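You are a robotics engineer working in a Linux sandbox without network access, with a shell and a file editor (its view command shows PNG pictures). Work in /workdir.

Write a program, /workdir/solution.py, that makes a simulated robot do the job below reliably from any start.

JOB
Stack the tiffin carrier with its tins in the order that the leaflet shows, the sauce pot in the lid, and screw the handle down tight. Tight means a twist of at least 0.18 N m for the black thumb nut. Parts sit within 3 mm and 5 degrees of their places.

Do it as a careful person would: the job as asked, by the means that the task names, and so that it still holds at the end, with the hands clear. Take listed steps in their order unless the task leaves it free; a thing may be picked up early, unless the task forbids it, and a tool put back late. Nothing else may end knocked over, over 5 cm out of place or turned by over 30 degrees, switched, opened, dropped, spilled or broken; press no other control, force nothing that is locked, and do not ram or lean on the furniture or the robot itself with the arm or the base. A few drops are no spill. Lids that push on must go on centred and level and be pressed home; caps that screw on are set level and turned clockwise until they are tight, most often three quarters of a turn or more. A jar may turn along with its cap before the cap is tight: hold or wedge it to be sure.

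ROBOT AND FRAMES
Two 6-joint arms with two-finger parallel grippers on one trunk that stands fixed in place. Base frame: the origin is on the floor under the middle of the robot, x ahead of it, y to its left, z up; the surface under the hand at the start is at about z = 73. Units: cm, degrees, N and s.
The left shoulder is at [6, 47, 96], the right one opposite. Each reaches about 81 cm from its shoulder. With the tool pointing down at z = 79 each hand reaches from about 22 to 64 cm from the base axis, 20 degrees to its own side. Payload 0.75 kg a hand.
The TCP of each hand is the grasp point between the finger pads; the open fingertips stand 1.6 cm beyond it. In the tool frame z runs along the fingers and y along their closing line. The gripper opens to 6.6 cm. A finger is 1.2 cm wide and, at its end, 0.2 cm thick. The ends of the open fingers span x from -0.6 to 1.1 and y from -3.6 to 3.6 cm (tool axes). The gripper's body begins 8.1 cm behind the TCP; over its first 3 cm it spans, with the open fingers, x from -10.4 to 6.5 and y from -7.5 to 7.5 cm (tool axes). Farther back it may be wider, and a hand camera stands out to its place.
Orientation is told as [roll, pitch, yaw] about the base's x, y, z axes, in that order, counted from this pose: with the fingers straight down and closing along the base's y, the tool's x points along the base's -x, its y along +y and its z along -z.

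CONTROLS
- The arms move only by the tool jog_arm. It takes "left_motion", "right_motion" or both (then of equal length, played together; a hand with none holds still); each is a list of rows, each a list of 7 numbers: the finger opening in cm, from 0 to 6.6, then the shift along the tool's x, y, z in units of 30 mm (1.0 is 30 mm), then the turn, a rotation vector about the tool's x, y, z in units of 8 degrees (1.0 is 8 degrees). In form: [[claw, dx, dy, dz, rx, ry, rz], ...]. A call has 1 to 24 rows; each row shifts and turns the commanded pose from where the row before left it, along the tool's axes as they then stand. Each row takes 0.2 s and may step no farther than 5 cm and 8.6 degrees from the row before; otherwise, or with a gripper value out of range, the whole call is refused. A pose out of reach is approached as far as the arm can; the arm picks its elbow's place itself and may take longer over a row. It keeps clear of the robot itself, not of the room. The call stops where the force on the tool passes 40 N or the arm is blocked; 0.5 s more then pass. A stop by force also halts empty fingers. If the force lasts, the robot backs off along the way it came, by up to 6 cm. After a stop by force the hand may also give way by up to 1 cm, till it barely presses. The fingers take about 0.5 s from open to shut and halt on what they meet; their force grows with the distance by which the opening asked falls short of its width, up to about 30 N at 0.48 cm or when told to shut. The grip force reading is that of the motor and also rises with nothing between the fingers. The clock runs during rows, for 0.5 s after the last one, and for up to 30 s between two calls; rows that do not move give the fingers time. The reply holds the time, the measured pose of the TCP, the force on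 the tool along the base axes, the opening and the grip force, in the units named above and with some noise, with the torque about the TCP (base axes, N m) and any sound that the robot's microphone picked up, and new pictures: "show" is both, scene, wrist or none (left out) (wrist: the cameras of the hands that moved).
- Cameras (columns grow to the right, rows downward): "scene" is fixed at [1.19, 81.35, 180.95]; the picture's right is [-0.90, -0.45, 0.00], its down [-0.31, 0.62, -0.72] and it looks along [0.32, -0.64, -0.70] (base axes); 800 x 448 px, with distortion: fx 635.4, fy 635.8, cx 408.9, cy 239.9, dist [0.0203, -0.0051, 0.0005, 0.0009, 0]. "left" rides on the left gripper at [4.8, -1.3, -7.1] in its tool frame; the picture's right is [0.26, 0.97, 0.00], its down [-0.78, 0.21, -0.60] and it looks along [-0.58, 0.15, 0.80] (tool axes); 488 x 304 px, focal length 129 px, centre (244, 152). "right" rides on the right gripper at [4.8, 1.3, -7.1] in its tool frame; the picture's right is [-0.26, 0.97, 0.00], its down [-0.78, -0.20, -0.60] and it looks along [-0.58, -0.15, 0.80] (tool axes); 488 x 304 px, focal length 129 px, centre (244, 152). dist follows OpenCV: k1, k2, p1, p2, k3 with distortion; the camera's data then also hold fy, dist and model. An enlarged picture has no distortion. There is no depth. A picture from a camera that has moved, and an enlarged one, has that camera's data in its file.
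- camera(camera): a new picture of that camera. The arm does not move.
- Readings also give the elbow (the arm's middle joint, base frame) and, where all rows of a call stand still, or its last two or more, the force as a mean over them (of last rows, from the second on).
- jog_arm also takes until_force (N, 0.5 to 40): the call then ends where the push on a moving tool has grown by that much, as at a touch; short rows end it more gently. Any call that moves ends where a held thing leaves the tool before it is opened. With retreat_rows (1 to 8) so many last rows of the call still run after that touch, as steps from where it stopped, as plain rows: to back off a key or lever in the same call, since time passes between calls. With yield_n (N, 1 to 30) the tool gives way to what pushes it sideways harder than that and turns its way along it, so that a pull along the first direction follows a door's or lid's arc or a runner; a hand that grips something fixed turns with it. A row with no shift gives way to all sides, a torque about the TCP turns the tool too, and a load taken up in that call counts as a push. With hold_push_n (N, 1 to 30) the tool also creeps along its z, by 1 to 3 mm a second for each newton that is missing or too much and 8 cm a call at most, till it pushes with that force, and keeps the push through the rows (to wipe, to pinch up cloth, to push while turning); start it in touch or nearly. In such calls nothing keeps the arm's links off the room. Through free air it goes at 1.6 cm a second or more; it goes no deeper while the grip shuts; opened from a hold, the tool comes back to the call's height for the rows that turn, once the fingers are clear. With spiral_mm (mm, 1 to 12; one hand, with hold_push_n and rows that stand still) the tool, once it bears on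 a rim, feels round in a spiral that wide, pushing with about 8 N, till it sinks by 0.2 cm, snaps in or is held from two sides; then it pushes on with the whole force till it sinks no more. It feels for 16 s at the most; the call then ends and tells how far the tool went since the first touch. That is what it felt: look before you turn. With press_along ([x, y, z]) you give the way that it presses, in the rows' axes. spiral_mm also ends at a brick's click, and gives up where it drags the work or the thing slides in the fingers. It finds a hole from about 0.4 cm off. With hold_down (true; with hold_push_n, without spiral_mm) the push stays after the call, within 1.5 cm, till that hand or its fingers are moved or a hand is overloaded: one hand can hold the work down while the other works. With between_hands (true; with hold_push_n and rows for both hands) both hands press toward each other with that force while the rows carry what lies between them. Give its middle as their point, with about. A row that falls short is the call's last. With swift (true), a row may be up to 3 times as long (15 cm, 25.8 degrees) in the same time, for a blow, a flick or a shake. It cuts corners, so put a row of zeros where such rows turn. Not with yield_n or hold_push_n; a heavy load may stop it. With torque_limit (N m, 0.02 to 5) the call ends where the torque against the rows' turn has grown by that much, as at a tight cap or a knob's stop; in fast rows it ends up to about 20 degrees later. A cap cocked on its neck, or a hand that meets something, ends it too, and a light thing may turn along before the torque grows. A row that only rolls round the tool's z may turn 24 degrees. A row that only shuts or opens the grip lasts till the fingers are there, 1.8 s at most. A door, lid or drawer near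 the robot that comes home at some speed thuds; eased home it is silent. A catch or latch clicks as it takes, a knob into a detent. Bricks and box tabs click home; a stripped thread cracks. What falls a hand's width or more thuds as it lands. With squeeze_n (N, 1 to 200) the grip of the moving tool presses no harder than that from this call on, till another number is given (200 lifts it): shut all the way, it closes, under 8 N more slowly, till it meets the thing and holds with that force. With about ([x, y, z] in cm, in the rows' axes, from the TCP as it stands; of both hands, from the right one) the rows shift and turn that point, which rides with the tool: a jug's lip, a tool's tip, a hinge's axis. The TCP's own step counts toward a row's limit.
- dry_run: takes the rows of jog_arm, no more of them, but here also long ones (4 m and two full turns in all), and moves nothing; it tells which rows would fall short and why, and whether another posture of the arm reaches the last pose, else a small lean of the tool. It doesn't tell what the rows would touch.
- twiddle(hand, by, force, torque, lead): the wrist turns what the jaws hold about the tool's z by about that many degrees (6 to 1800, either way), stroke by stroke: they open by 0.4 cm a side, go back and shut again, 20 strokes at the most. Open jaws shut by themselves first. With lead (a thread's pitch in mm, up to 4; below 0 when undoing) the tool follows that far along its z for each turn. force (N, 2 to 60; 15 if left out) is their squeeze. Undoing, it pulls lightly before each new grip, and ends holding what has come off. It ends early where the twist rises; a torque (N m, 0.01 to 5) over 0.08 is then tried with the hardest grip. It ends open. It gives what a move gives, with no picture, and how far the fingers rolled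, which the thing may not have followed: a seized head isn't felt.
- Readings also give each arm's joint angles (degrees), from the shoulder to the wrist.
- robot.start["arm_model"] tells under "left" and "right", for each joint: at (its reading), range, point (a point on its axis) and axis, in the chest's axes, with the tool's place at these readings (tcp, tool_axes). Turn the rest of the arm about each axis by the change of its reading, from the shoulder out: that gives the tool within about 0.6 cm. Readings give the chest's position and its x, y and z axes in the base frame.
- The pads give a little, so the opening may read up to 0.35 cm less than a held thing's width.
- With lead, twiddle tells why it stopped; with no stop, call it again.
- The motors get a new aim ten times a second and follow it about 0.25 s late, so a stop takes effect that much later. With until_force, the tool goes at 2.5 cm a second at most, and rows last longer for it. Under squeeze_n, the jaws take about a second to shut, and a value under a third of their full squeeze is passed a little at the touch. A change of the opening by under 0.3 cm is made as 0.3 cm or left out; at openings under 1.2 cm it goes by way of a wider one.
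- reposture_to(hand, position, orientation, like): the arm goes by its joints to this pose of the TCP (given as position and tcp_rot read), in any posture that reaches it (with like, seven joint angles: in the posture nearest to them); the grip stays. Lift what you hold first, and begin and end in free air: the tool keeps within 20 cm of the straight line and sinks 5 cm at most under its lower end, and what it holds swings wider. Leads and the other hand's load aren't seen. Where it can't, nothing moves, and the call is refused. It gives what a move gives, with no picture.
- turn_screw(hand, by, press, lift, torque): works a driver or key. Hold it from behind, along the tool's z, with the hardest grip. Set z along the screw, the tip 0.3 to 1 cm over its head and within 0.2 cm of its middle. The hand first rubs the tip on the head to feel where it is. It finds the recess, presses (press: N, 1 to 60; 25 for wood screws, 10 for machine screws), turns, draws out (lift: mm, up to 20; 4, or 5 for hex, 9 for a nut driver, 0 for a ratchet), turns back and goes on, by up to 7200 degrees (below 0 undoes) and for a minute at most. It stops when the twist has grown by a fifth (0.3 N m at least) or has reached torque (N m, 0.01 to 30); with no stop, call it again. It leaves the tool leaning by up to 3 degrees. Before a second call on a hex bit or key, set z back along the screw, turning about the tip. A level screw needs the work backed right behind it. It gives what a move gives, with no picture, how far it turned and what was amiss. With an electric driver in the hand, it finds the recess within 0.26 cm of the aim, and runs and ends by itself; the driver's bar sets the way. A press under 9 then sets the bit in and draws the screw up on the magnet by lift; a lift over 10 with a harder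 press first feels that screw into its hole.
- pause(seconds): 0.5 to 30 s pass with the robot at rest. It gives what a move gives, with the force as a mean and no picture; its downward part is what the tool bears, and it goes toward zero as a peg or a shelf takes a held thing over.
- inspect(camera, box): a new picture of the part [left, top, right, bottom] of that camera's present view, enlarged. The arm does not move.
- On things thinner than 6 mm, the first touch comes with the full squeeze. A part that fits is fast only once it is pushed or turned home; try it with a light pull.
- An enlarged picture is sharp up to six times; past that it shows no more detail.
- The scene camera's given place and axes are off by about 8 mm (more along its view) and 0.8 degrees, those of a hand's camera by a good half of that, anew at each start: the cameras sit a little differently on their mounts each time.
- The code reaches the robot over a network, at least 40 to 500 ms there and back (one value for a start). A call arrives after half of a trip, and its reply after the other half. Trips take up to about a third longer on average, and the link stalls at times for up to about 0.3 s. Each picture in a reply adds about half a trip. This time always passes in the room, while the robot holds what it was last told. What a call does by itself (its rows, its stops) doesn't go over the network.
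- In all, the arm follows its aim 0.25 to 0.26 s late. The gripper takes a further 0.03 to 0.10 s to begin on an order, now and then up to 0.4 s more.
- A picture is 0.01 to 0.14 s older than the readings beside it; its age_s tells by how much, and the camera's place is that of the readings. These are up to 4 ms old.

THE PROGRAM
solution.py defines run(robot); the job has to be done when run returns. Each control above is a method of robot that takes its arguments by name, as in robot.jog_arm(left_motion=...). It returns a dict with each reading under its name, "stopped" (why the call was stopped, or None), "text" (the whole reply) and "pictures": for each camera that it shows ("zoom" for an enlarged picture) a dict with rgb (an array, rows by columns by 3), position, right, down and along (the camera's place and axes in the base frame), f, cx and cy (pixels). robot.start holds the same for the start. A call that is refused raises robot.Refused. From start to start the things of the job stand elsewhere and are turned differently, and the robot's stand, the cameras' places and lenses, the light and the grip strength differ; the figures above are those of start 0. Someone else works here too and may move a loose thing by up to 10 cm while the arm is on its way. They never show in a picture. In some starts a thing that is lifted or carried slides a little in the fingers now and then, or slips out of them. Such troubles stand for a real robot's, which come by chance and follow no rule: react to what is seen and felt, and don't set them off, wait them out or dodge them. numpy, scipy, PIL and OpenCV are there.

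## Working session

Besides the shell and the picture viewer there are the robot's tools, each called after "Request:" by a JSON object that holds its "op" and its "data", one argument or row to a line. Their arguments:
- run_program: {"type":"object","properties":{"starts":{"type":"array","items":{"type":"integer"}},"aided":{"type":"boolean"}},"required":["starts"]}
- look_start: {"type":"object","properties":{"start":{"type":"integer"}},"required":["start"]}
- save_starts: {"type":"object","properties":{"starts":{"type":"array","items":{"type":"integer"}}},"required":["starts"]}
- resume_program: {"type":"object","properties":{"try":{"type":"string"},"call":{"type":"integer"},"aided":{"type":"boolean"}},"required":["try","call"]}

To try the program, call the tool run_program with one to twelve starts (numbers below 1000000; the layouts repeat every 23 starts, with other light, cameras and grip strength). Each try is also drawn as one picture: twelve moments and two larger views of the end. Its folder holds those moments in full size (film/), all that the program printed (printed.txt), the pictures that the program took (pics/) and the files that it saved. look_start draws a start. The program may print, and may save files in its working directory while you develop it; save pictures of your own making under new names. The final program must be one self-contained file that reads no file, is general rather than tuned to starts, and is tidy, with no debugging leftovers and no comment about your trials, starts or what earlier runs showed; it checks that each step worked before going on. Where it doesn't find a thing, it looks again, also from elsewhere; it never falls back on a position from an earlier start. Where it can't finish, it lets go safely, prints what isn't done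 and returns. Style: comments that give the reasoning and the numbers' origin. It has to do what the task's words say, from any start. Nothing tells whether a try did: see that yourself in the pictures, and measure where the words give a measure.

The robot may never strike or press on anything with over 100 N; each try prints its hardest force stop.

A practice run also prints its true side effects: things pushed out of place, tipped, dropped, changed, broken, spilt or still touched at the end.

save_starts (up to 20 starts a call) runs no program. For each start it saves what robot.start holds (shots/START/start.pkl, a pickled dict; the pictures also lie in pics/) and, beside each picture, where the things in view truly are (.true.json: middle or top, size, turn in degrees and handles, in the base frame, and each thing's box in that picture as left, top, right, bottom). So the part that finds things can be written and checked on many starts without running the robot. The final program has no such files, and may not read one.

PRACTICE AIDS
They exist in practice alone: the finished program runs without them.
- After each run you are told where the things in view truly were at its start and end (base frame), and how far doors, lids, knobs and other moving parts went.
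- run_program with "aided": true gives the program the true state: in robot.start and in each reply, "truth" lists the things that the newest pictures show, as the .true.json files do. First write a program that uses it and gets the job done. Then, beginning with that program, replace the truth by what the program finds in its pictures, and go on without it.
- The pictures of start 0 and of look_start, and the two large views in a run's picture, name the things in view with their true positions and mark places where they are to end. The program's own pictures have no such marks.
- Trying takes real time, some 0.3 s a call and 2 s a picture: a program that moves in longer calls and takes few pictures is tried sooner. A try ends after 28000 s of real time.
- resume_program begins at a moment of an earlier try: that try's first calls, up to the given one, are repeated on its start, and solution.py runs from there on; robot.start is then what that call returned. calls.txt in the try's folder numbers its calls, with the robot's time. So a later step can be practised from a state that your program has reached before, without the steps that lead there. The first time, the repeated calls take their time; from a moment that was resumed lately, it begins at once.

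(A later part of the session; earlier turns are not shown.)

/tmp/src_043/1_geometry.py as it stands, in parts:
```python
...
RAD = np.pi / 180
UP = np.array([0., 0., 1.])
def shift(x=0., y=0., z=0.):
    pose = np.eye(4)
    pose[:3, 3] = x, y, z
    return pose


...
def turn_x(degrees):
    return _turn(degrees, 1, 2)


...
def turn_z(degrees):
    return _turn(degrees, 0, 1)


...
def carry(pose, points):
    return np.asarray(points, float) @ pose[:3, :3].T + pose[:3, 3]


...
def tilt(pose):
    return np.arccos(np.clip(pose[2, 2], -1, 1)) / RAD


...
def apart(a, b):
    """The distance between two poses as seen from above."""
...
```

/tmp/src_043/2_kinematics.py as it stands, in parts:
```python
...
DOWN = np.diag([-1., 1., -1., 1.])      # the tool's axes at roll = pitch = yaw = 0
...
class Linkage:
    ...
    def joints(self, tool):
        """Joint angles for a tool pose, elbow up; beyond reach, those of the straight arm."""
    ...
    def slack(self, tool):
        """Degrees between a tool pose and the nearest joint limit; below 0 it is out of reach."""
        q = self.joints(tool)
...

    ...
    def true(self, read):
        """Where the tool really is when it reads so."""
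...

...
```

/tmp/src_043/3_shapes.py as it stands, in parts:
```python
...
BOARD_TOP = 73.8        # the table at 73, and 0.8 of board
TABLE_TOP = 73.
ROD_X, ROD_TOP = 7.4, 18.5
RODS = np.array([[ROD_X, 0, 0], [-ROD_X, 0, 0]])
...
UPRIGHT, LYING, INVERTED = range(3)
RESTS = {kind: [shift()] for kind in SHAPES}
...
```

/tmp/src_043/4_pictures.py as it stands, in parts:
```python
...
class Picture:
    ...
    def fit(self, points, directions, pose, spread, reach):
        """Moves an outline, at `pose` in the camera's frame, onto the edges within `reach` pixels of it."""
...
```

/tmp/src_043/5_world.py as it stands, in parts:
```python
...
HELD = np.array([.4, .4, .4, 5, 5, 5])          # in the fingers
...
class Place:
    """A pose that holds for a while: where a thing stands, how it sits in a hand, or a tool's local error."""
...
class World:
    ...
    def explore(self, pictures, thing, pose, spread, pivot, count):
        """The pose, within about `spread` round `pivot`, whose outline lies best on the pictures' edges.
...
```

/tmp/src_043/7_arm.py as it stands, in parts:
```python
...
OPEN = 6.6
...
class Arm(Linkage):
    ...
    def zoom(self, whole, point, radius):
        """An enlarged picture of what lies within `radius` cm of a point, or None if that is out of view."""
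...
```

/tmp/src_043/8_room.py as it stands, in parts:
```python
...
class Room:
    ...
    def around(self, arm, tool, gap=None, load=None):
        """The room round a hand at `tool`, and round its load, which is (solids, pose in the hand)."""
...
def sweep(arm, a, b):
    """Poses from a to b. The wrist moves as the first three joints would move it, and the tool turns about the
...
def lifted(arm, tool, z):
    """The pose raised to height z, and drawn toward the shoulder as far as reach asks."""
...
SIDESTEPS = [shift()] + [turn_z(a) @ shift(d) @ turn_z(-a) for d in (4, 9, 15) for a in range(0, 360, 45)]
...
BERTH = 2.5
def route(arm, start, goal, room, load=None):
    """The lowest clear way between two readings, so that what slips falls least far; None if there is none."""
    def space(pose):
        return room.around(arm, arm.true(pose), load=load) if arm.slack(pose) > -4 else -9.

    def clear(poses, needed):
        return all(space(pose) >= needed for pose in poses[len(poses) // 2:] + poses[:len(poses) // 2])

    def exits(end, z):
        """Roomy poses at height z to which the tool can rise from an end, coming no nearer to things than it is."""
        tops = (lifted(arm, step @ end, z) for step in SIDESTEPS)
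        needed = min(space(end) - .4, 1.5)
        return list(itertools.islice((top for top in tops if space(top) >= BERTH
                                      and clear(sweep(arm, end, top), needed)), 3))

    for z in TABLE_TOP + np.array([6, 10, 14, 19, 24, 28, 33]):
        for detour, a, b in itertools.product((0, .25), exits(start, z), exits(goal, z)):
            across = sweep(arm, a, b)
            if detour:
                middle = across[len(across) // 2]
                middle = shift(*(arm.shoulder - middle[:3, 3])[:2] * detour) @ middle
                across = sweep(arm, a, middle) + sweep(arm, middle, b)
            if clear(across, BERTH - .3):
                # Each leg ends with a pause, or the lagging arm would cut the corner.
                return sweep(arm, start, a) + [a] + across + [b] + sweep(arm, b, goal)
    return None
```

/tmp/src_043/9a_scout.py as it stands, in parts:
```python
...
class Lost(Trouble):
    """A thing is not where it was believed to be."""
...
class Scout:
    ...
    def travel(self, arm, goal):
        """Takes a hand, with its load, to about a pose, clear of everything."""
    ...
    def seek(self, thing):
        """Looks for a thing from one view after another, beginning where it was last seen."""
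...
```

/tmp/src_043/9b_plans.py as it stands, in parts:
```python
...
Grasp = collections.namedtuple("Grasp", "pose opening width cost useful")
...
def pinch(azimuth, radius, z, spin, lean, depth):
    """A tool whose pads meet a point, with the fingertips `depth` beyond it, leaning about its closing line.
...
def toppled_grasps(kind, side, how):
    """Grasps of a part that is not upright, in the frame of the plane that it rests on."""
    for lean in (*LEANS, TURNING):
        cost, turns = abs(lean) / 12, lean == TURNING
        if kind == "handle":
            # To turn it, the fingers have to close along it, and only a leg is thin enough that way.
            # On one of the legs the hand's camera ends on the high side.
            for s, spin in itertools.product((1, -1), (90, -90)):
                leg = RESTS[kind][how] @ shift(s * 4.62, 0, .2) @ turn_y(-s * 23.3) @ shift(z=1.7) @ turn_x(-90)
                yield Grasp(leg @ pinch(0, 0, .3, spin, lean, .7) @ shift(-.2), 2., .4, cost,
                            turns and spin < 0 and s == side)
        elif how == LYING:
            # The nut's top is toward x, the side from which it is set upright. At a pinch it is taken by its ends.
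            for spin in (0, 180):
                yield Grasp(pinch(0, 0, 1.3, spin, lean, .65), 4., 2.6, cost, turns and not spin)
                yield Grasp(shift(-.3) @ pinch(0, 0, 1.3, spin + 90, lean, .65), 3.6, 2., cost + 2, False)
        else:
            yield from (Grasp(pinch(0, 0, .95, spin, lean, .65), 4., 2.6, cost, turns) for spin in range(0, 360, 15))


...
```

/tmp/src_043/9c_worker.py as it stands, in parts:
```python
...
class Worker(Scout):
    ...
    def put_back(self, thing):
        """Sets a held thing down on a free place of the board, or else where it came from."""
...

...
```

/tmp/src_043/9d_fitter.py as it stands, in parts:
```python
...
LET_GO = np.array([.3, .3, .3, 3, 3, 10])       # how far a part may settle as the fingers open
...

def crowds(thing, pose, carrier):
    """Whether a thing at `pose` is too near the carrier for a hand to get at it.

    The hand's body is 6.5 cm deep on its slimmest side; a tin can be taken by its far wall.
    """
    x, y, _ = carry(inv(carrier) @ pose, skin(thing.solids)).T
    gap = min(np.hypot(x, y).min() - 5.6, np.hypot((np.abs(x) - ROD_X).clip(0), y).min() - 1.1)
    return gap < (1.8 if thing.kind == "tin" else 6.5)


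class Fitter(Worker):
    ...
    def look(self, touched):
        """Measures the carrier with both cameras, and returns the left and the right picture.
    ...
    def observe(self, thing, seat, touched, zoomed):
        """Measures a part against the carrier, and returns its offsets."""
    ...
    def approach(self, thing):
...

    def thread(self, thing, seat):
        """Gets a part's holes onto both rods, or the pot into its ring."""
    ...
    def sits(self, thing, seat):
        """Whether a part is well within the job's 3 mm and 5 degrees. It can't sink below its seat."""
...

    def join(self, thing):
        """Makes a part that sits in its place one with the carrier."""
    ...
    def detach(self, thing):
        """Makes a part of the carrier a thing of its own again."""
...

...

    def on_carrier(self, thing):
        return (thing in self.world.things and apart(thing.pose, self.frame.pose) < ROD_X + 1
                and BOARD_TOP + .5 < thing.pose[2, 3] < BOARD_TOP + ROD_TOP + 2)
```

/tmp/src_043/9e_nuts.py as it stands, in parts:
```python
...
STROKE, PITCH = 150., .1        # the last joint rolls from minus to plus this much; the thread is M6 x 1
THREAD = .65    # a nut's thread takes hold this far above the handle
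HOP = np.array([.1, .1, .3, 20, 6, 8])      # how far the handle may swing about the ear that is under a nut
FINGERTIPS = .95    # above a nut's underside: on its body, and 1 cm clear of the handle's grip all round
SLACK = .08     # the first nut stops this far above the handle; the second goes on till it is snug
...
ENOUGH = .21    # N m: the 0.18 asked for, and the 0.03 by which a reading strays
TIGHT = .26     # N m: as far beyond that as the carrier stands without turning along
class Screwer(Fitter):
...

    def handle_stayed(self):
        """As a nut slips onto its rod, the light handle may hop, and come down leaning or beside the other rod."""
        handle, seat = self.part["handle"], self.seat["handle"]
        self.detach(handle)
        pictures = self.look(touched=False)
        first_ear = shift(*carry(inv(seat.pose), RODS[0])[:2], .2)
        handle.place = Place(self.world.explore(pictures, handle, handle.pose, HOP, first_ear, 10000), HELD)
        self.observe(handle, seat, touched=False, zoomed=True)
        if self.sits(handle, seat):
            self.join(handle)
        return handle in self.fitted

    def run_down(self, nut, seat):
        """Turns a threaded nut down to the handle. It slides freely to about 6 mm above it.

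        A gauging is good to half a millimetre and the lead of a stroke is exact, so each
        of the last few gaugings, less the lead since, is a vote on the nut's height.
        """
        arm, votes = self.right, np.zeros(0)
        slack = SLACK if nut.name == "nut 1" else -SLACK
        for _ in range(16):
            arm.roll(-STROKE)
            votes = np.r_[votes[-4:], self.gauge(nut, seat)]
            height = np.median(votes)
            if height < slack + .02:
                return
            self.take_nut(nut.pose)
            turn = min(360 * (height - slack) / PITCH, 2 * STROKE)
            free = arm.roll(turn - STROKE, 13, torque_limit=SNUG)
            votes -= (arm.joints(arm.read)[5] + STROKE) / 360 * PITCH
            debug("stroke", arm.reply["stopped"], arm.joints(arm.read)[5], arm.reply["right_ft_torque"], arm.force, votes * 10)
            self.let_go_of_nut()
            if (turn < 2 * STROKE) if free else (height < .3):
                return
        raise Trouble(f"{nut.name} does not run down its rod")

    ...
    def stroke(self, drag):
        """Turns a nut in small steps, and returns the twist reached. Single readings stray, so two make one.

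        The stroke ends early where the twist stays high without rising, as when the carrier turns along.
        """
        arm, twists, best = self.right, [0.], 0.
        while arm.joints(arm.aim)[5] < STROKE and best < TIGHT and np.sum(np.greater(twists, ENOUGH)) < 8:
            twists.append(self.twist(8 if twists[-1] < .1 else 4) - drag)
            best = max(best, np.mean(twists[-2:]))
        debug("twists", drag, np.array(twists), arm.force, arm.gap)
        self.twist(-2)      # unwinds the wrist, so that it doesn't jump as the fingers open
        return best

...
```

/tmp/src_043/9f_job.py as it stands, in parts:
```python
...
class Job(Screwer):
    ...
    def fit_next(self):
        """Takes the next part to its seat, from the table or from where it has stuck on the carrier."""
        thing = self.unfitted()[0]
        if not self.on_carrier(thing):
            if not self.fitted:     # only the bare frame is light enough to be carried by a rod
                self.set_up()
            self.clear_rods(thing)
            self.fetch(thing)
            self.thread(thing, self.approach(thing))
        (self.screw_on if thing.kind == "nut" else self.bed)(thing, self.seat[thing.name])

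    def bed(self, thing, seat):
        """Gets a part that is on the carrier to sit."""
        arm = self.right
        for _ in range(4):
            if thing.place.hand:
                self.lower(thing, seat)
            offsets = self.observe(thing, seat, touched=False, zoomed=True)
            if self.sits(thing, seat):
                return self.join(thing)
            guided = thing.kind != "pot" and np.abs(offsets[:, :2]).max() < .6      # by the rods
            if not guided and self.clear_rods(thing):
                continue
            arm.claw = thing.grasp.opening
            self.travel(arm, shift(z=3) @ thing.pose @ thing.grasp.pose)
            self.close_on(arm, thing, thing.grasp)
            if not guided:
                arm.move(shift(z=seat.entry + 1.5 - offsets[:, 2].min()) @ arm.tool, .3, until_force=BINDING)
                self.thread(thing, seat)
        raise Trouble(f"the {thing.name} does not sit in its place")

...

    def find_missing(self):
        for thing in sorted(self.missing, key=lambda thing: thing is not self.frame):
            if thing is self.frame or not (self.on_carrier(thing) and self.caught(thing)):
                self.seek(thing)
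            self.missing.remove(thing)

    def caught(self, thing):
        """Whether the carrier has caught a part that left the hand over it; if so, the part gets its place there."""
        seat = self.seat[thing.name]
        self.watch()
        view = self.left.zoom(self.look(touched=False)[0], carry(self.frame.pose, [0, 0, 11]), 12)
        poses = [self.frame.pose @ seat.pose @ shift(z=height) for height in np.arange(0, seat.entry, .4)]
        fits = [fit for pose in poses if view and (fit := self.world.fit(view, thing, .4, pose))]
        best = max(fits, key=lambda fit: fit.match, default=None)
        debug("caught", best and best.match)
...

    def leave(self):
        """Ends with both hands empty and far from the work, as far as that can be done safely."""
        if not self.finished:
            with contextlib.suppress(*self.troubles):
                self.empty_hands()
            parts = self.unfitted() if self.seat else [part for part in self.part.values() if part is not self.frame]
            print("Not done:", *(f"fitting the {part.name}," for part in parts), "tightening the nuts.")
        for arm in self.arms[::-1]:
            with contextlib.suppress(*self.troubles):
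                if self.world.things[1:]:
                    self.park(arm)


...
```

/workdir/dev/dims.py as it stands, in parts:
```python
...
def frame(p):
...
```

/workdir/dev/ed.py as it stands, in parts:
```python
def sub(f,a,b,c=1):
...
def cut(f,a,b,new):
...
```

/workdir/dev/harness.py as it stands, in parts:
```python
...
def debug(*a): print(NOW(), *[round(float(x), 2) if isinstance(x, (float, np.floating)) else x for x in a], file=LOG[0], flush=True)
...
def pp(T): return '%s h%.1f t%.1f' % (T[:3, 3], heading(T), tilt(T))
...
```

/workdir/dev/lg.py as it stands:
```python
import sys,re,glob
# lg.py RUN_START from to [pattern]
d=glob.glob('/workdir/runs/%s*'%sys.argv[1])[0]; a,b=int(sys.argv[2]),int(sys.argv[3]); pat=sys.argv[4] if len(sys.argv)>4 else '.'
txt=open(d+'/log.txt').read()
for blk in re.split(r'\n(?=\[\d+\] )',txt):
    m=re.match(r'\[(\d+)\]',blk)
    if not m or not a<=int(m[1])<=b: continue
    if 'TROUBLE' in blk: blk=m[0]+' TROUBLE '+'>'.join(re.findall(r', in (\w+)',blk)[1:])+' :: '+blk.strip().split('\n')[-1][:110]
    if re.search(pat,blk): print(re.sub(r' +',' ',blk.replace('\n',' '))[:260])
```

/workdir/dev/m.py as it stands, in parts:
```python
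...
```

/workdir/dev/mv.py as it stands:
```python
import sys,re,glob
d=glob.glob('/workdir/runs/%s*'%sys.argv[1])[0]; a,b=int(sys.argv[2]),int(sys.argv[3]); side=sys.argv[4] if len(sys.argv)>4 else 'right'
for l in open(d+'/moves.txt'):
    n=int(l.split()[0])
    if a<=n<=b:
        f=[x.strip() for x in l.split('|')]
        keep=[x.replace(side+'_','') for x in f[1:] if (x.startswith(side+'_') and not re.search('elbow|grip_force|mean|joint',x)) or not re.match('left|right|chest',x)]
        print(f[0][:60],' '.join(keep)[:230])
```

View /workdir/pics/a.png

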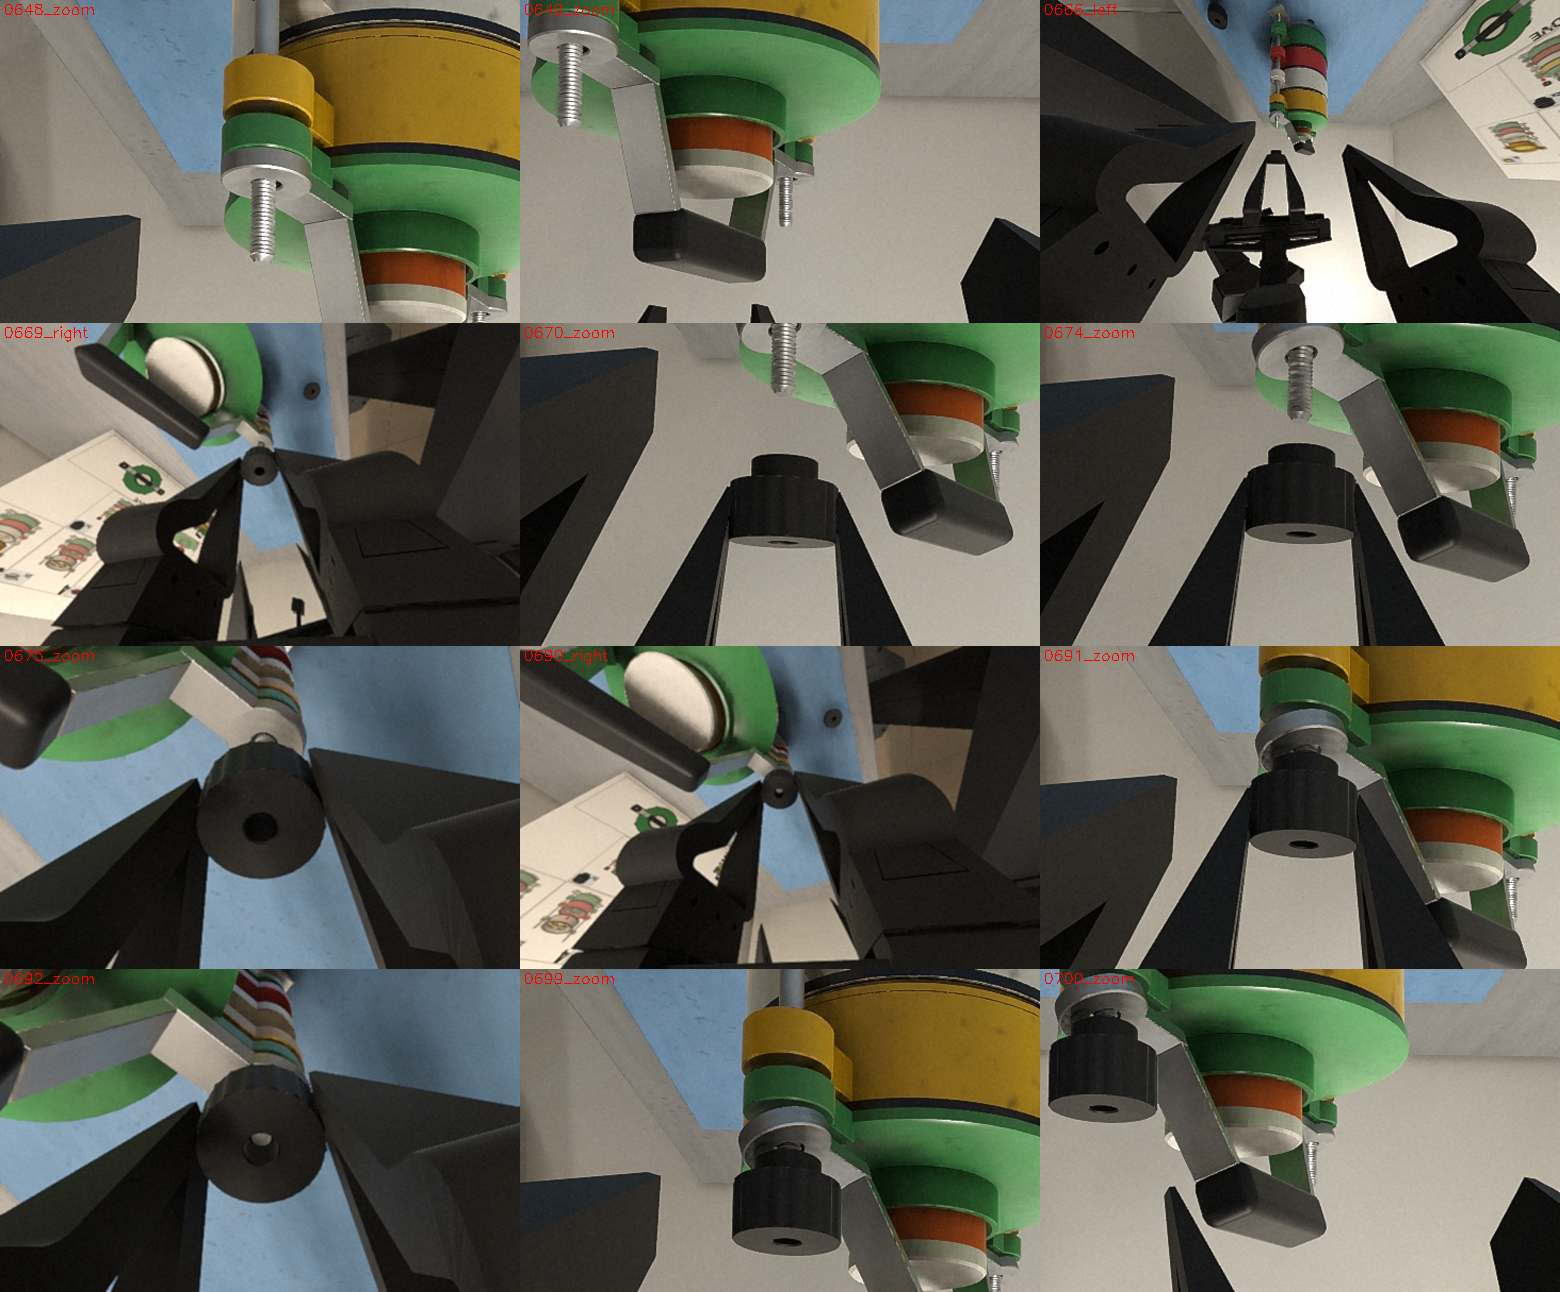

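```bash
cd /workdir; python - <<'E'
import cv2,numpy as np,glob
fs=[f'runs/046_start113/rep/{n:04d}_zoom.png' for n in (528,533,538,541,544,547,551,554)]
ims=[cv2.imread(f) for f in fs]
g=[cv2.GaussianBlur(i.astype(np.float32),(0,0),1) for i in ims]
d=[np.clip(np.abs(a-b)*6,0,255).astype(np.uint8) for a,b in zip(g,g[1:])]
o=np.vstack([np.hstack([ims[0],d[0],d[3]]),np.hstack([d[4],d[5],d[6]])])
cv2.imwrite('pics/a.png',o)
E
```

```text
(no output)
```

View /workdir/pics/a.png

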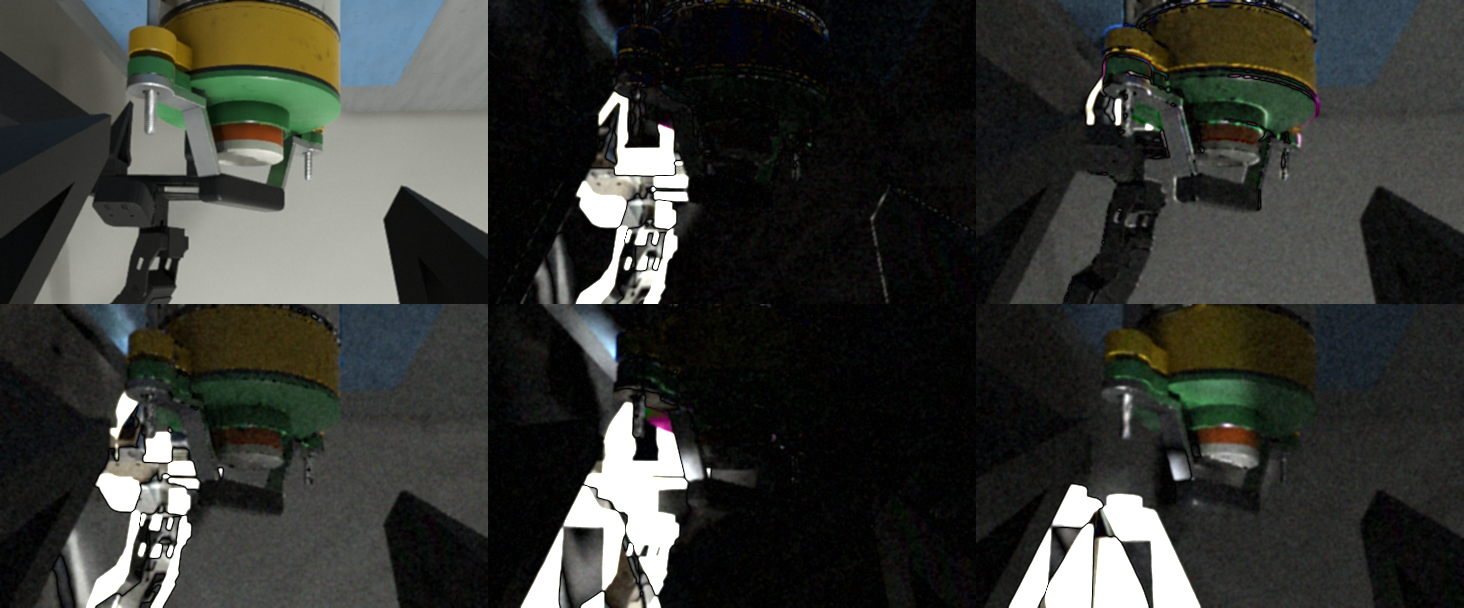

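```bash
cd /workdir; python dev/lg.py 043_start102 0 2000 'TROUBLE|SAVED|sits handle|caught|found handle|search handle' | cut -c1-200; echo; python dev/lg.py 043_start100 0 2000 'TROUBLE|sits handle' ; python dev/lg.py 043_start109 0 2000 'TROUBLE|sits handle|hold'; python dev/lg.py 043_start114 0 2000 'TROUBLE|sits handle'; python dev/lg.py 043_start101 0 2000 'TROUBLE|sits handle'
```

```text
[36] search handle 1.22 [ 57. -47.75 73.8 ] h76.0 t0.0
[36] found handle [ 56.92 -47.64 73.57] h76.0 t6.2 [0.89 0.8 0.88 0.86 0.76 0.83 0.94]
[165] SAVED installed green tin
[255] SAVED installed red tin
[316] SAVED installed white tin
[460] SAVED installed yellow tin
[536] SAVED installed lid
[609] SAVED installed pot
[753] TROUBLE fit_next>thread :: <run_path>.Trouble: the handle would not go on
[933] TROUBLE fit_next>thread :: <run_path>.Trouble: the handle would not go on
[1035] sits handle [ 0.81 -1.1 1.34 0.81 -0.87 0.96] 0.22
[1035] SAVED installed handle
[1114] sits handle [ 1.13 -1.16 0.69 1.13 -0.8 1.31] 0.27
[1240] SAVED installed nut 1
[1339] sits handle [-0.22 -0.55 2.74 -0.19 0.09 -0.08] 2.2
[1484] SAVED installed nut 2
[1604] TROUBLE tighten>stroke>twist>send :: <run_path>.Stopped: the right arm stopped: stopped in row 4 (right hand): the held thing left the tool; the co

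[114] TROUBLE fit_next>fetch>relocate>g>pick>still_suits>confirm :: <run_path>.Lost: the red tin is not where it was
[515] sits handle [-0.52 -0.85 1.18 -0.52 0.47 0.89] 0.12
[558] sits handle [-1.19 2.13 0.29 -1.18 0.58 0.69] 0.27
[751] sits handle [ 0.14 0.9 0.86 0.15 -0.93 0.89] 0.07
[82] hold 3.18 0.7 32.52
[171] hold 2.62 0.96 35.9
[195] hold 2.18 8.34 35.38
[224] hold 0.73 16.58 33.73
[224] TROUBLE fit_next>thread>line_up>check_hold :: <run_path>.Trouble: the red tin has slid too far in the fingers
[258] hold 2.86 0.87 36.55
[288] hold 3.0 7.9 37.16
[308] hold 1.52 16.1 37.11
[308] TROUBLE fit_next>thread>line_up>check_hold :: <run_path>.Trouble: the red tin has slid too far in the fingers
[341] hold 2.85 0.94 36.41
[365] hold 1.93 9.34 35.62
[419] hold 3.43 0.17 40.28
[448] hold 3.03 6.61 39.54
[530] hold 4.88 0.49 43.48
[563] hold 4.82 3.55 43.91
[636] hold 2.95 0.27 35.13
[693] hold 3.75 1.89 35.45
[738] hold 5.0 1.53 36.87
[769] sits handle [-0.05 -0.61 0.36 -0.05 -1.67 0.39] 0.39
[792] hold 0.96 1.88 31.26
[825] sits handle [-0.33 -1.45 0.41 -0.33 -0.99 0.71] 0.32
[1019] hold 0.9 1.67 35.64
[1043] sits handle [-1.66 2.27 -2.25 -1.59 2.22 2.04] 2.76
[1048] sits handle [-1.47 2.18 -2.34 -1.41 1.64 1.84] 2.53
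[1055] sits handle [-0.29 1.84 0.67 -0.28 0.1 0.64] 0.6
[316] TROUBLE fit_next>fetch>relocate>g>pick>settle>move>follow>send :: <run_path>.Stopped: the left arm stopped: stopped in row 7 (left hand): the held thing left the tool; the comm
[519] sits handle [ 0.24 -0.21 0.9 0.24 -0.15 0.59] 0.22
[563] sits handle [-1.25 1.47 -0.18 -1.23 -0.17 0.82] 0.53
[728] sits handle [-1.16 1.47 -0.33 -1.11 -0.8 2.92] 1.32
[514] sits handle [-0.08 -0.05 1.03 -0.08 -0.21 0.88] 0.08
[558] sits handle [ 0.01 -0.46 1.05 0.02 -1.48 0.82] 0.09
[723] sits handle [ 0.22 1.08 -0.87 0.32 -2.55 3.5 ] 1.68
```

```bash
cd /workdir; python dev/lg.py 043_start102 612 760 'track|zooms|trimmed|plunged|hold' | cut -c1-150 | head -50; python dev/lg.py 043_start102 1490 1650 'twists|TROUBLE|tighten' | cut -c1-260
```

```text
[621] track handle 0.91 [0.81 0.81] [-0.07 -0.18 0.19 -1.5 2.21 0.41]
[629] track handle 0.95 [1.26 1.25 1.23] [ 0.05 0.07 -0.25 0.92 -1.02 -0.17]
[629] hold 5.0 1.36 32.98
[634] track handle 0.93 [1.28 1.24 1.26] [-0.01 -0.01 0.01 0.03 0.28 0.23]
[635] zooms [0.68 0.75 0.71] [ 46.64 -15.39 73.8 ] h121.1 t0.0 [-1.21 -0.02 3.87 -1.21 0.04 4.33] 0.31
[637] trimmed 0.04 [-0.22 0.33 4.61 -0.22 0.31 4.47]
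[638] plunged [-0.16 -0.41 -1.22 -0.16 -0.51 -1.4 ]
[643] track handle 0.94 [1.24 1.29 1.3 ] [-0.03 -0.01 0. -0.85 0.38 0.24]
[644] zooms [0.73 0.78 0.68] [ 46.66 -15.44 73.77] h121.0 t0.3 [-0.18 -0.69 -1.43 -0.18 -0.86 -2.32] 0.65
[652] track handle 0.94 [1.27 1.25 1.26] [ 0.04 -0.01 -0.08 0.71 -1.29 0.14]
[652] hold 5.0 1.78 32.82
[658] track handle 0.93 [1.27 1.26 1.23] [ 0.01 -0. -0.02 0.11 -0.13 0.26]
[659] zooms [0.68 0.78 0.63] [ 46.61 -15.25 73.8 ] h121.2 t0.1 [-0.03 -0.22 5.08 -0.01 -2.04 6.6 ] 1.01
[665] trimmed 0.05 [0.38 0.27 2.73 0.39 0.17 4.06]
[666] plunged [-0.61 1.34 -2.56 -0.6 1.39 -1.04]
[671] track handle 0.94 [1.26 1.29 1.24] [ 0.05 0.01 -0.06 0.52 -1.44 0.67]
[672] zooms [0.71 0.79 0.6 ] [ 46.58 -15.39 73.79] h121.2 t0.7 [-0.48 0.8 -2.35 -0.47 0.91 -3.06] 1.89
[679] track handle 0.95 [1.24 1.29 1.28] [ 0.04 0.02 -0.06 1.41 -1.19 0.56]
[679] hold 5.0 0.87 32.21
[685] track handle 0.93 [1.27 1.3 1.29] [ 0.01 0. -0.03 -0.03 -0.11 0.01]
[686] zooms [0.67 0.76 0.63] [ 46.59 -15.19 73.8 ] h120.9 t0.1 [ 0.57 0.34 6.9 0.59 -1.77 8.06] 1.28
[689] trimmed 0.03 [0.21 0.25 6.77 0.21 0.22 7.99]
[690] plunged [-0.44 -0.8 -1.05 -0.44 -1.43 0.37]
[695] track handle 0.93 [1.26 1.27 1.28] [ 0.03 -0. 0.01 -0.15 -1.3 0.28]
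[696] zooms [0.69 0.75 0.57] [ 46.61 -15.36 73.77] h121.2 t0.8 [ 0.25 -1.23 0.24 0.25 -0.95 -1.28] 1.53
[702] track handle 0.92 [1.24 1.26 1.25] [ 0.07 0.03 -0.09 1.13 -1.09 0.36]
[702] hold 5.0 1.27 32.26
[708] track handle 0.94 [1.3 1.27 1.27] [ 0.01 0. -0.01 0.03 -0.24 0.01]
[709] zooms [0.7 0.76 0.59] [ 46.62 -15.1 73.8 ] h121.2 t0.1 [ 1.8 -0.19 4.37 1.81 -1.84 5.19] 0.73
[719] trimmed 0.03 [ 0.01 -0.28 7.13 0.01 0.06 8.7 ]
[720] plunged [-0.99 0.49 -2.57 -0.98 0.77 -0.61]
[725] track handle 0.91 [1.24 1.25 1.25] [ 0.03 0.01 -0.01 0.84 -1.41 0.42]
[726] zooms [0.68 0.77 0.6 ] [ 46.58 -15.29 73.79] h121.1 t0.8 [-0.07 0.6 -1.54 -0.07 0.61 -2.54] 0.99
[734] track handle 0.96 [1.3 1.29 1.29] [ 0.04 0.02 -0.05 0.89 -0.45 0.66]
[734] hold 5.0 1.41 31.12
[742] track handle 0.9 [1.26 1.26 1.25] [-0. 0. -0.01 -0.14 0.02 0.1 ]
[743] zooms [0.65 0.76 0.63] [ 46.77 -15.09 73.8 ] h122.1 t0.1 [0.2 3.36 7.22 0.24 0.17 7.57] 1.9
[745] trimmed 0.02 [0.02 0.16 5.9 0.02 0.22 6.29]
[746] plunged [ 1.06 1.58 -1.17 1.06 1.62 -1.16]
[751] track handle 0.92 [1.24 1.23 1.25] [ 0.03 -0.01 -0.07 0.84 -0.87 2.25]
[752] zooms [0.7 0.78 0.58] [ 46.64 -15.26 73.79] h121.8 t0.8 [-0.08 0.88 -2.24 -0.08 0.77 -2.26] 2.38
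[1494] tighten [ 46.07 -16.71 73.81] h120.7 t0.0
[1538] twists 0.02 [0. 0.08 0.1 0.12 0.14 0.12 0.12 0.08 0.11 0.07 0.11 0.12 0.12 0.13 0.17 0.11 0.13 0.11 0.11 0.13 0.13 0.14 0.18 0.14 0.11 0.19 0.14 0.13 0.15 0.19 0.14 0.07 0.27 0.3 ] [-2.4 -2.1 0.3] 2.43
[1555] tighten [ 45.99 -16.82 73.81] h118.4 t0.1
[1568] twists 0.03 [0. 0.3 0.25] [ 0.7 -0.3 -0.5] 2.46
[1584] tighten [ 45.92 -16.86 73.8 ] h118.4 t0.1
[1604] TROUBLE tighten>stroke>twist>send :: <run_path>.Stopped: the right arm stopped: stopped in row 4 (right hand): the held thing left the tool; the co
[1622] tighten [ 46.19 -16.83 73.8 ] h120.0 t0.0
[1634] twists 0.01 [0. 0.2 0.11 0.09 0.26 0.33] [-2.2 -1.4 0.8] 2.46
```

```bash
cd /workdir; python dev/m.py 043_start102 3 488 633 634 635 642 643 644 694 695 696; python dev/mv.py 043_start102 636 646 | cut -c1-190; python dev/lg.py 043_start102 975 1035 'zooms|trimmed|plunged|seated' | cut -c1-150;  python dev/mv.py 043_start102 1598 1606 | cut -c1-190
```

```text
9
636 jog_arm time: 812.9 position: [46.86, -14.27, 98.08] tcp_rot: [-2.1, -3.9, 119.1] ft_force: [-2.4, -2.3, -2.7] ft_torque: [0.03, -0.18, 0.0] finger_gap: 1.71
637 jog_arm time: 813.8 position: [47.0, -14.16, 98.13] tcp_rot: [-2.6, -3.9, 119.1] ft_force: [-1.8, -1.2, -1.8] ft_torque: [-0.04, 0.09, 0.02] finger_gap: 1.71
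638 jog_arm time: 814.7 position: [47.09, -14.1, 97.54] tcp_rot: [-2.3, -3.9, 119.1] ft_force: [0.4, -0.9, 5.4] ft_torque: [-0.03, 0.2, 0.06] finger_gap: 1.71
639 jog_arm time: 816.1 position: [47.11, -14.13, 97.49] tcp_rot: [-3.4, -4.0, 119.1] ft_force: [1.4, 0.4, 17.6] ft_torque: [-0.37, 0.35, 0.02] finger_gap: 1.71
645 jog_arm time: 821.1 position: [47.14, -14.2, 97.86] tcp_rot: [-2.5, -3.8, 118.9] ft_force: [-8.1, -6.2, -3.2] ft_torque: [0.07, -0.1, 0.01] finger_gap: 1.71
646 jog_arm time: 822.1 position: [46.93, -13.91, 98.47] tcp_rot: [-3.5, -4.1, 119.3] ft_force: [9.5, 7.9, 2.5] ft_torque: [0.0, 0.14, -0.03] finger_gap: 1.71
[977] zooms [0.76 0.66 0.75] [ 46.75 -15.16 73.8 ] h120.8 t0.0 [-0.36 1.52 6.79 -0.35 0.56 6.11] 0.29
[989] trimmed 0.08 [-0.46 -0.71 7.53 -0.46 -0.65 6.97]
[990] plunged [ 1.07 -0.74 -4.21 1.07 -0.55 -5.17]
[995] zooms [0.78 0.65] [ 46.8 -15.25 73.79] h120.8 t0.6 [ 0. -0.02 -16.72 0.51 -1.08 -4.48] 4.36
[1007] zooms [0.76 0.66] [ 46.77 -15.13 73.8 ] h120.8 t0.0 [ 1.39 -0.81 7.98 1.4 -1.25 6.02] 0.77
[1019] trimmed 0.06 [-0.25 -0.5 8.19 -0.24 -0.46 6.76]
[1020] plunged [-0.03 0.55 -0.49 -0.02 0.39 -2.36]
[1025] zooms [0.81 0.76] [ 46.7 -15.27 73.77] h120.7 t0.3 [ 0.08 -1.11 -11.72 0.09 -0.91 -10.43] 0.51
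[1028] seated None [-0.1 0.37 1.47 -0.1 -0.03 1.26] [-5. -4.7 2.5]
[1035] zooms [0.75 0.72 0.78] [ 46.78 -15.14 73.8 ] h120.7 t0.1 [ 0.81 -1.1 -23.66 0.81 -0.87 -24.04] 0.22
1598 jog_arm time: 1952.4 position: [50.17, -21.56, 92.75] tcp_rot: [-3.3, -1.2, 135.5] ft_force: [3.6, 1.0, 3.1] ft_torque: [-0.04, 0.12, 0.04] finger_gap: 2.43
1599 jog_arm time: 1953.8 position: [50.23, -21.72, 92.75] tcp_rot: [-3.1, -1.6, 128.3] ft_force: [1.0, -1.0, 1.4] ft_torque: [0.01, -0.08, 0.15] finger_gap: 2.37
1600 jog_arm time: 1955.3 position: [50.25, -21.79, 92.76] tcp_rot: [-2.9, -1.6, 124.3] ft_force: [0.8, -1.0, 2.1] ft_torque: [0.03, -0.05, 0.21] finger_gap: 2.34
1601 jog_arm time: 1956.8 position: [50.28, -21.89, 92.75] tcp_rot: [-2.7, -1.9, 120.0] ft_force: [-0.9, -3.2, 0.6] ft_torque: [-0.11, -0.13, 0.15] finger_gap: 2.34
1602 jog_arm time: 1958.2 position: [50.3, -21.96, 92.76] tcp_rot: [-2.5, -2.0, 115.8] ft_force: [3.0, -1.4, 0.8] ft_torque: [-0.15, 0.23, 0.13] finger_gap: 2.28
1603 jog_arm time: 1959.7 position: [50.41, -22.17, 92.74] tcp_rot: [-2.1, -2.3, 106.8] ft_force: [-3.5, -4.3, 0.5] ft_torque: [-0.04, -0.01, -0.02] finger_gap: 2.1
1604 jog_arm time: 1961.6 position: [51.0, -23.08, 92.81] tcp_rot: [-2.2, -2.4, 97.6] ft_force: [2.2, 0.3, -0.5] ft_torque: [-0.09, 0.08, 0.01] finger_gap: 0.0 stopped in row 4 (right hand):
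1605 jog_arm time: 1962.9 position: [51.01, -23.06, 92.79] tcp_rot: [-2.2, -2.4, 97.7] ft_force: [4.3, 0.9, 1.6] ft_torque: [-0.09, 0.12, 0.02] finger_gap: 0.0
1606 jog_arm time: 1964.5 position: [50.99, -23.06, 92.78] tcp_rot: [-2.2, -2.4, 97.7] ft_force: [3.4, 0.8, 2.1] ft_torque: [-0.06, 0.09, 0.02] finger_gap: 0.0
```

View /workdir/pics/a.png

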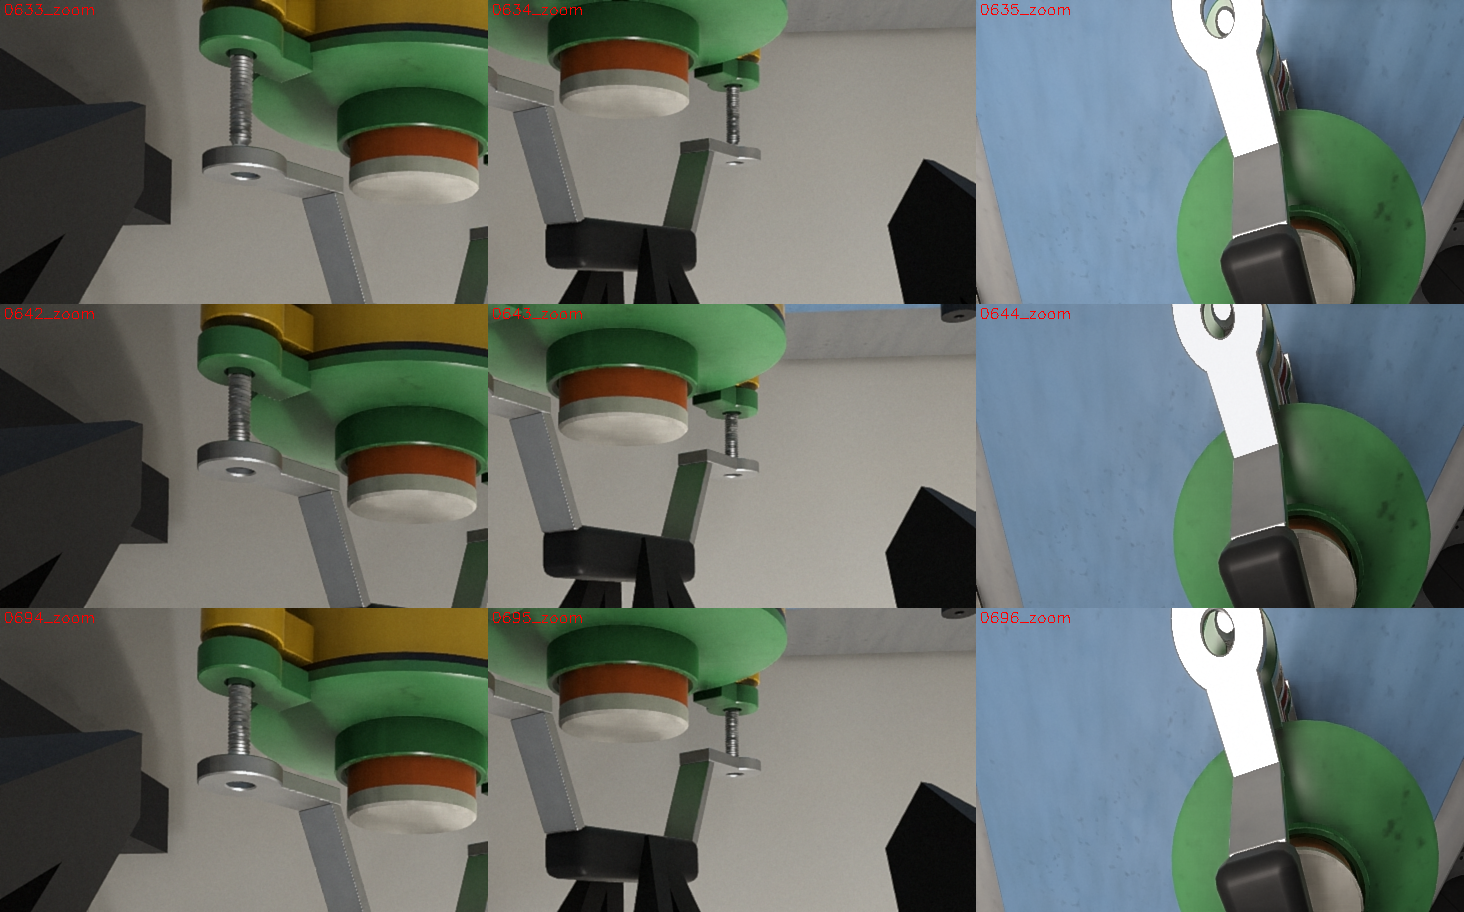

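```bash
cd /workdir; cat dev/ed.py; python - <<'E'
exec(open('/workdir/dev/ed.py').read())
sub('8_room.py','''    def exits(end, z):
        """Roomy poses at height z to which the tool can rise from an end, coming no nearer to things than it is."""
        tops = (lifted(arm, step @ end, z) for step in SIDESTEPS)
        needed = min(space(end) - .4, 1.5)
        return list(itertools.islice((top for top in tops if space(top) >= BERTH
                                      and clear(sweep(arm, end, top), needed)), 3))

    for z in TABLE_TOP + np.array([6, 10, 14, 19, 24, 28, 33]):
        for detour, a, b in itertools.product((0, .25), exits(start, z), exits(goal, z)):
''','''    def exits(end, z, caution):
        """Roomy poses at height z to which the tool can rise from an end.

        It comes no nearer to things than it is, and gains `caution` cm of room for each cm that it goes aside.
        """
        tops = (lifted(arm, step @ end, z) for step in SIDESTEPS)
        near = min(space(end) - .4, 1.5)
        return list(itertools.islice((top for top in tops if space(top) >= BERTH and all(
            space(pose) >= min(near + caution * apart(pose, end), BERTH - .3) for pose in sweep(arm, end, top))), 3))

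    for caution, z in itertools.product((.3, 0), TABLE_TOP + np.array([6, 10, 14, 19, 24, 28, 33])):
        for detour, a, b in itertools.product((0, .25), exits(start, z, caution), exits(goal, z, caution)):
''')
sub('8_room.py','''    def clear(poses, needed):
        return all(space(pose) >= needed for pose in poses[len(poses) // 2:] + poses[:len(poses) // 2])

''','')
sub('8_room.py','''            if clear(across, BERTH - .3):
''','''            if all(space(pose) >= BERTH - .3 for pose in across[len(across) // 2:] + across[:len(across) // 2]):
''')
sub('8_room.py','''        return room.around(arm, arm.true(pose), load=load) if arm.slack(pose) > -4 else -9.''','''        return room.around(arm, arm.true(pose), max(arm.gap, arm.claw), load) if arm.slack(pose) > -4 else -9.''')

sub('9b_plans.py','''                            turns and spin < 0 and s == side)
''','''                            turns and spin < 0 and s == side)
            # Across its grip it can only be moved, as from the lid, where the pot is in the way of its legs.
            for spin in (0, 180):
                yield Grasp(shift(y=-4.4) @ pinch(0, 0, 1.4, spin, lean, .7), 3., 1.55, cost + 1, False)
''')

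sub('9e_nuts.py','''HOP = np.array([.1, .1, .3, 20, 6, 8])      # how far the handle may swing about the ear that is under a nut
''','')
cut('9e_nuts.py','''    def handle_stayed(self):''','''    def run_down(self, nut, seat):''','''    def handle_stayed(self):
        """Until a nut holds it down, a jolt can make the light handle hop and come down leaning or off its rods."""
        handle, seat = self.part["handle"], self.seat["handle"]
        self.detach(handle)
        if not self.caught(handle):
            raise Lost(handle)
        if self.on_carrier(handle):
            self.observe(handle, seat, touched=False, zoomed=True)
            if self.sits(handle, seat):
                self.join(handle)
        return handle in self.fitted

''')
sub('9e_nuts.py','''        The stroke ends early where the twist stays high without rising, as when the carrier turns along.
        """
        arm, twists, best = self.right, [0.], 0.
        while arm.joints(arm.aim)[5] < STROKE and best < TIGHT and np.sum(np.greater(twists, ENOUGH)) < 8:
''','''        The stroke ends early where the twist stays high without rising, as when the carrier
        turns along, and where the fingers close further, as they do when they walk off the nut.
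        """
        arm, twists, best, gap = self.right, [0.], 0., self.right.gap
        while (arm.joints(arm.aim)[5] < STROKE and best < TIGHT and np.sum(np.greater(twists, ENOUGH)) < 8
               and arm.gap > gap - .13):
''')

sub('9d_fitter.py','''    def on_carrier(self, thing):
        return (thing in self.world.things and apart(thing.pose, self.frame.pose) < ROD_X + 1
                and BOARD_TOP + .5 < thing.pose[2, 3] < BOARD_TOP + ROD_TOP + 2)
''','''    def on_carrier(self, thing):
        """Whether a part is on the carrier and the right way up."""
        return (thing in self.world.things and apart(thing.pose, self.frame.pose) < ROD_X + 1
                and BOARD_TOP + .5 < thing.pose[2, 3] < BOARD_TOP + ROD_TOP + 2 and tilt(thing.pose) < 45)

    def caught(self, thing):
        """Whether a part that has fallen or hopped is on the carrier; if so, it gets its place there."""
        world, options = self.world, []
        side, own = self.look(touched=False)
        views = [self.left.zoom(side, carry(self.frame.pose @ self.seat[thing.name].pose, 2 * UP), 10) or side, own]
        for guess, spread, pivot in landings(thing.kind, self.seat[thing.name]):
            pose = world.explore(views, thing, self.frame.pose @ guess, spread, pivot, 6000)
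            thing.place, before = Place(pose, HELD), thing.place
            matches = [fit.match if (fit := world.fit(view, thing, .3)) else 0 for view in views]
            options.append((np.mean(matches), thing.place))
            thing.place = before
        match, place = max(options, key=lambda option: option[0])
        debug("caught", np.array([o[0] for o in options]), pp(place.pose))
        if match > .6:
            thing.place = place
        return match > .6
''')
sub('9d_fitter.py','''def crowds(thing, pose, carrier):''','''def landings(kind, seat):
    """Where a loose part may come to rest on the carrier: poses in its frame, with their spreads and pivots.

    Any part may stick on its way down. The handle may also lean by up to 20 degrees, swing
    about either rod, or lie on the lid to either side of the pot.
    """
    if kind != "handle":
        return [(seat.pose @ shift(z=height), LET_GO * [1, 1, 3, 1, 1, 1], None) for height in np.arange(0, seat.entry, 2)]
    return ([(seat.pose, np.array([.1, .1, .5, 20, 6, swing]), shift(x, 0, .2)) for x in RODS[:, 0] for swing in (6, 30)]
            + [(seat.pose @ turn_z(angle) @ shift(0, -1.3, -.3) @ RESTS[kind][LYING], np.array([1., .4, 1., 10, 12, 5]),
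                shift(z=2)) for angle in (0, 180)])


def crowds(thing, pose, carrier):''')

sub('9f_job.py','''            self.thread(thing, self.approach(thing))
''','''            seat = self.approach(thing)
            if thing.name == "nut 1" and not self.handle_stayed():
                return self.put_back(thing)
            self.thread(thing, seat)
''')
sub('9f_job.py','''            arm.claw = thing.grasp.opening
            self.travel(arm, shift(z=3) @ thing.pose @ thing.grasp.pose)
''','''            arm.claw = thing.grasp.opening
            if thing.kind == "handle":      # fingers that close from wide open push a leaning handle upright
                arm.claw, lean = OPEN, np.arctan2(*thing.pose[2, 1:3]) / RAD
                thing.place = Place(shift(z=-abs(np.sin(lean * RAD))) @ thing.pose @ turn_x(-lean), HELD)
            self.travel(arm, shift(z=3) @ thing.pose @ thing.grasp.pose)
''')
cut('9f_job.py','''    def find_missing(self):''','''    def leave(self):''','''    def find_missing(self):
        """A part that was last known on the carrier, or over it, is first looked for there."""
        for thing in sorted(self.missing, key=lambda thing: thing is not self.frame):
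            aloft = thing is not self.frame and thing.grasp and thing.pose[2, 3] > BOARD_TOP + .5 and (
                apart(thing.pose, self.frame.pose) < 12)
            if aloft:
                seat = self.seat[thing.name]
                self.right.claw = OPEN
                self.travel(self.right, self.frame.pose @ seat.pose @ shift(z=seat.entry + 4) @ DOWN @ shift(z=-5))
            if not (aloft and self.caught(thing)):
                self.seek(thing)
            self.missing.remove(thing)

''')
E
grep -n "caught\|on_carrier" src/*.py
```

```text
def sub(f,a,b,c=1):
    s=open('/workdir/src/'+f).read(); assert s.count(a)>=1,(f,a); assert c!=1 or s.count(a)==1,(f,a,s.count(a)); open('/workdir/src/'+f,'w').write(s.replace(a,b))
def cut(f,a,b,new):
    s=open('/workdir/src/'+f).read(); i=s.index(a); j=s.index(b,i+1) if b else len(s); open('/workdir/src/'+f,'w').write(s[:i]+new+s[j:])
src/9d_fitter.py:305:    def on_carrier(self, thing):
src/9d_fitter.py:310:    def caught(self, thing):
src/9d_fitter.py:322:        debug("caught", np.array([o[0] for o in options]), pp(place.pose))
src/9e_nuts.py:57:        if not self.caught(handle):
src/9e_nuts.py:59:        if self.on_carrier(handle):
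src/9f_job.py:34:        if not self.on_carrier(thing):
src/9f_job.py:71:                if nut.kind == "nut" != thing.kind and (nut in self.fitted or self.on_carrier(nut))]
src/9f_job.py:100:                clear = BOARD_TOP + ROD_TOP + 2 - thing.pose[2, 3] if self.on_carrier(thing) else 0
src/9f_job.py:118:            if not (aloft and self.caught(thing)):
```

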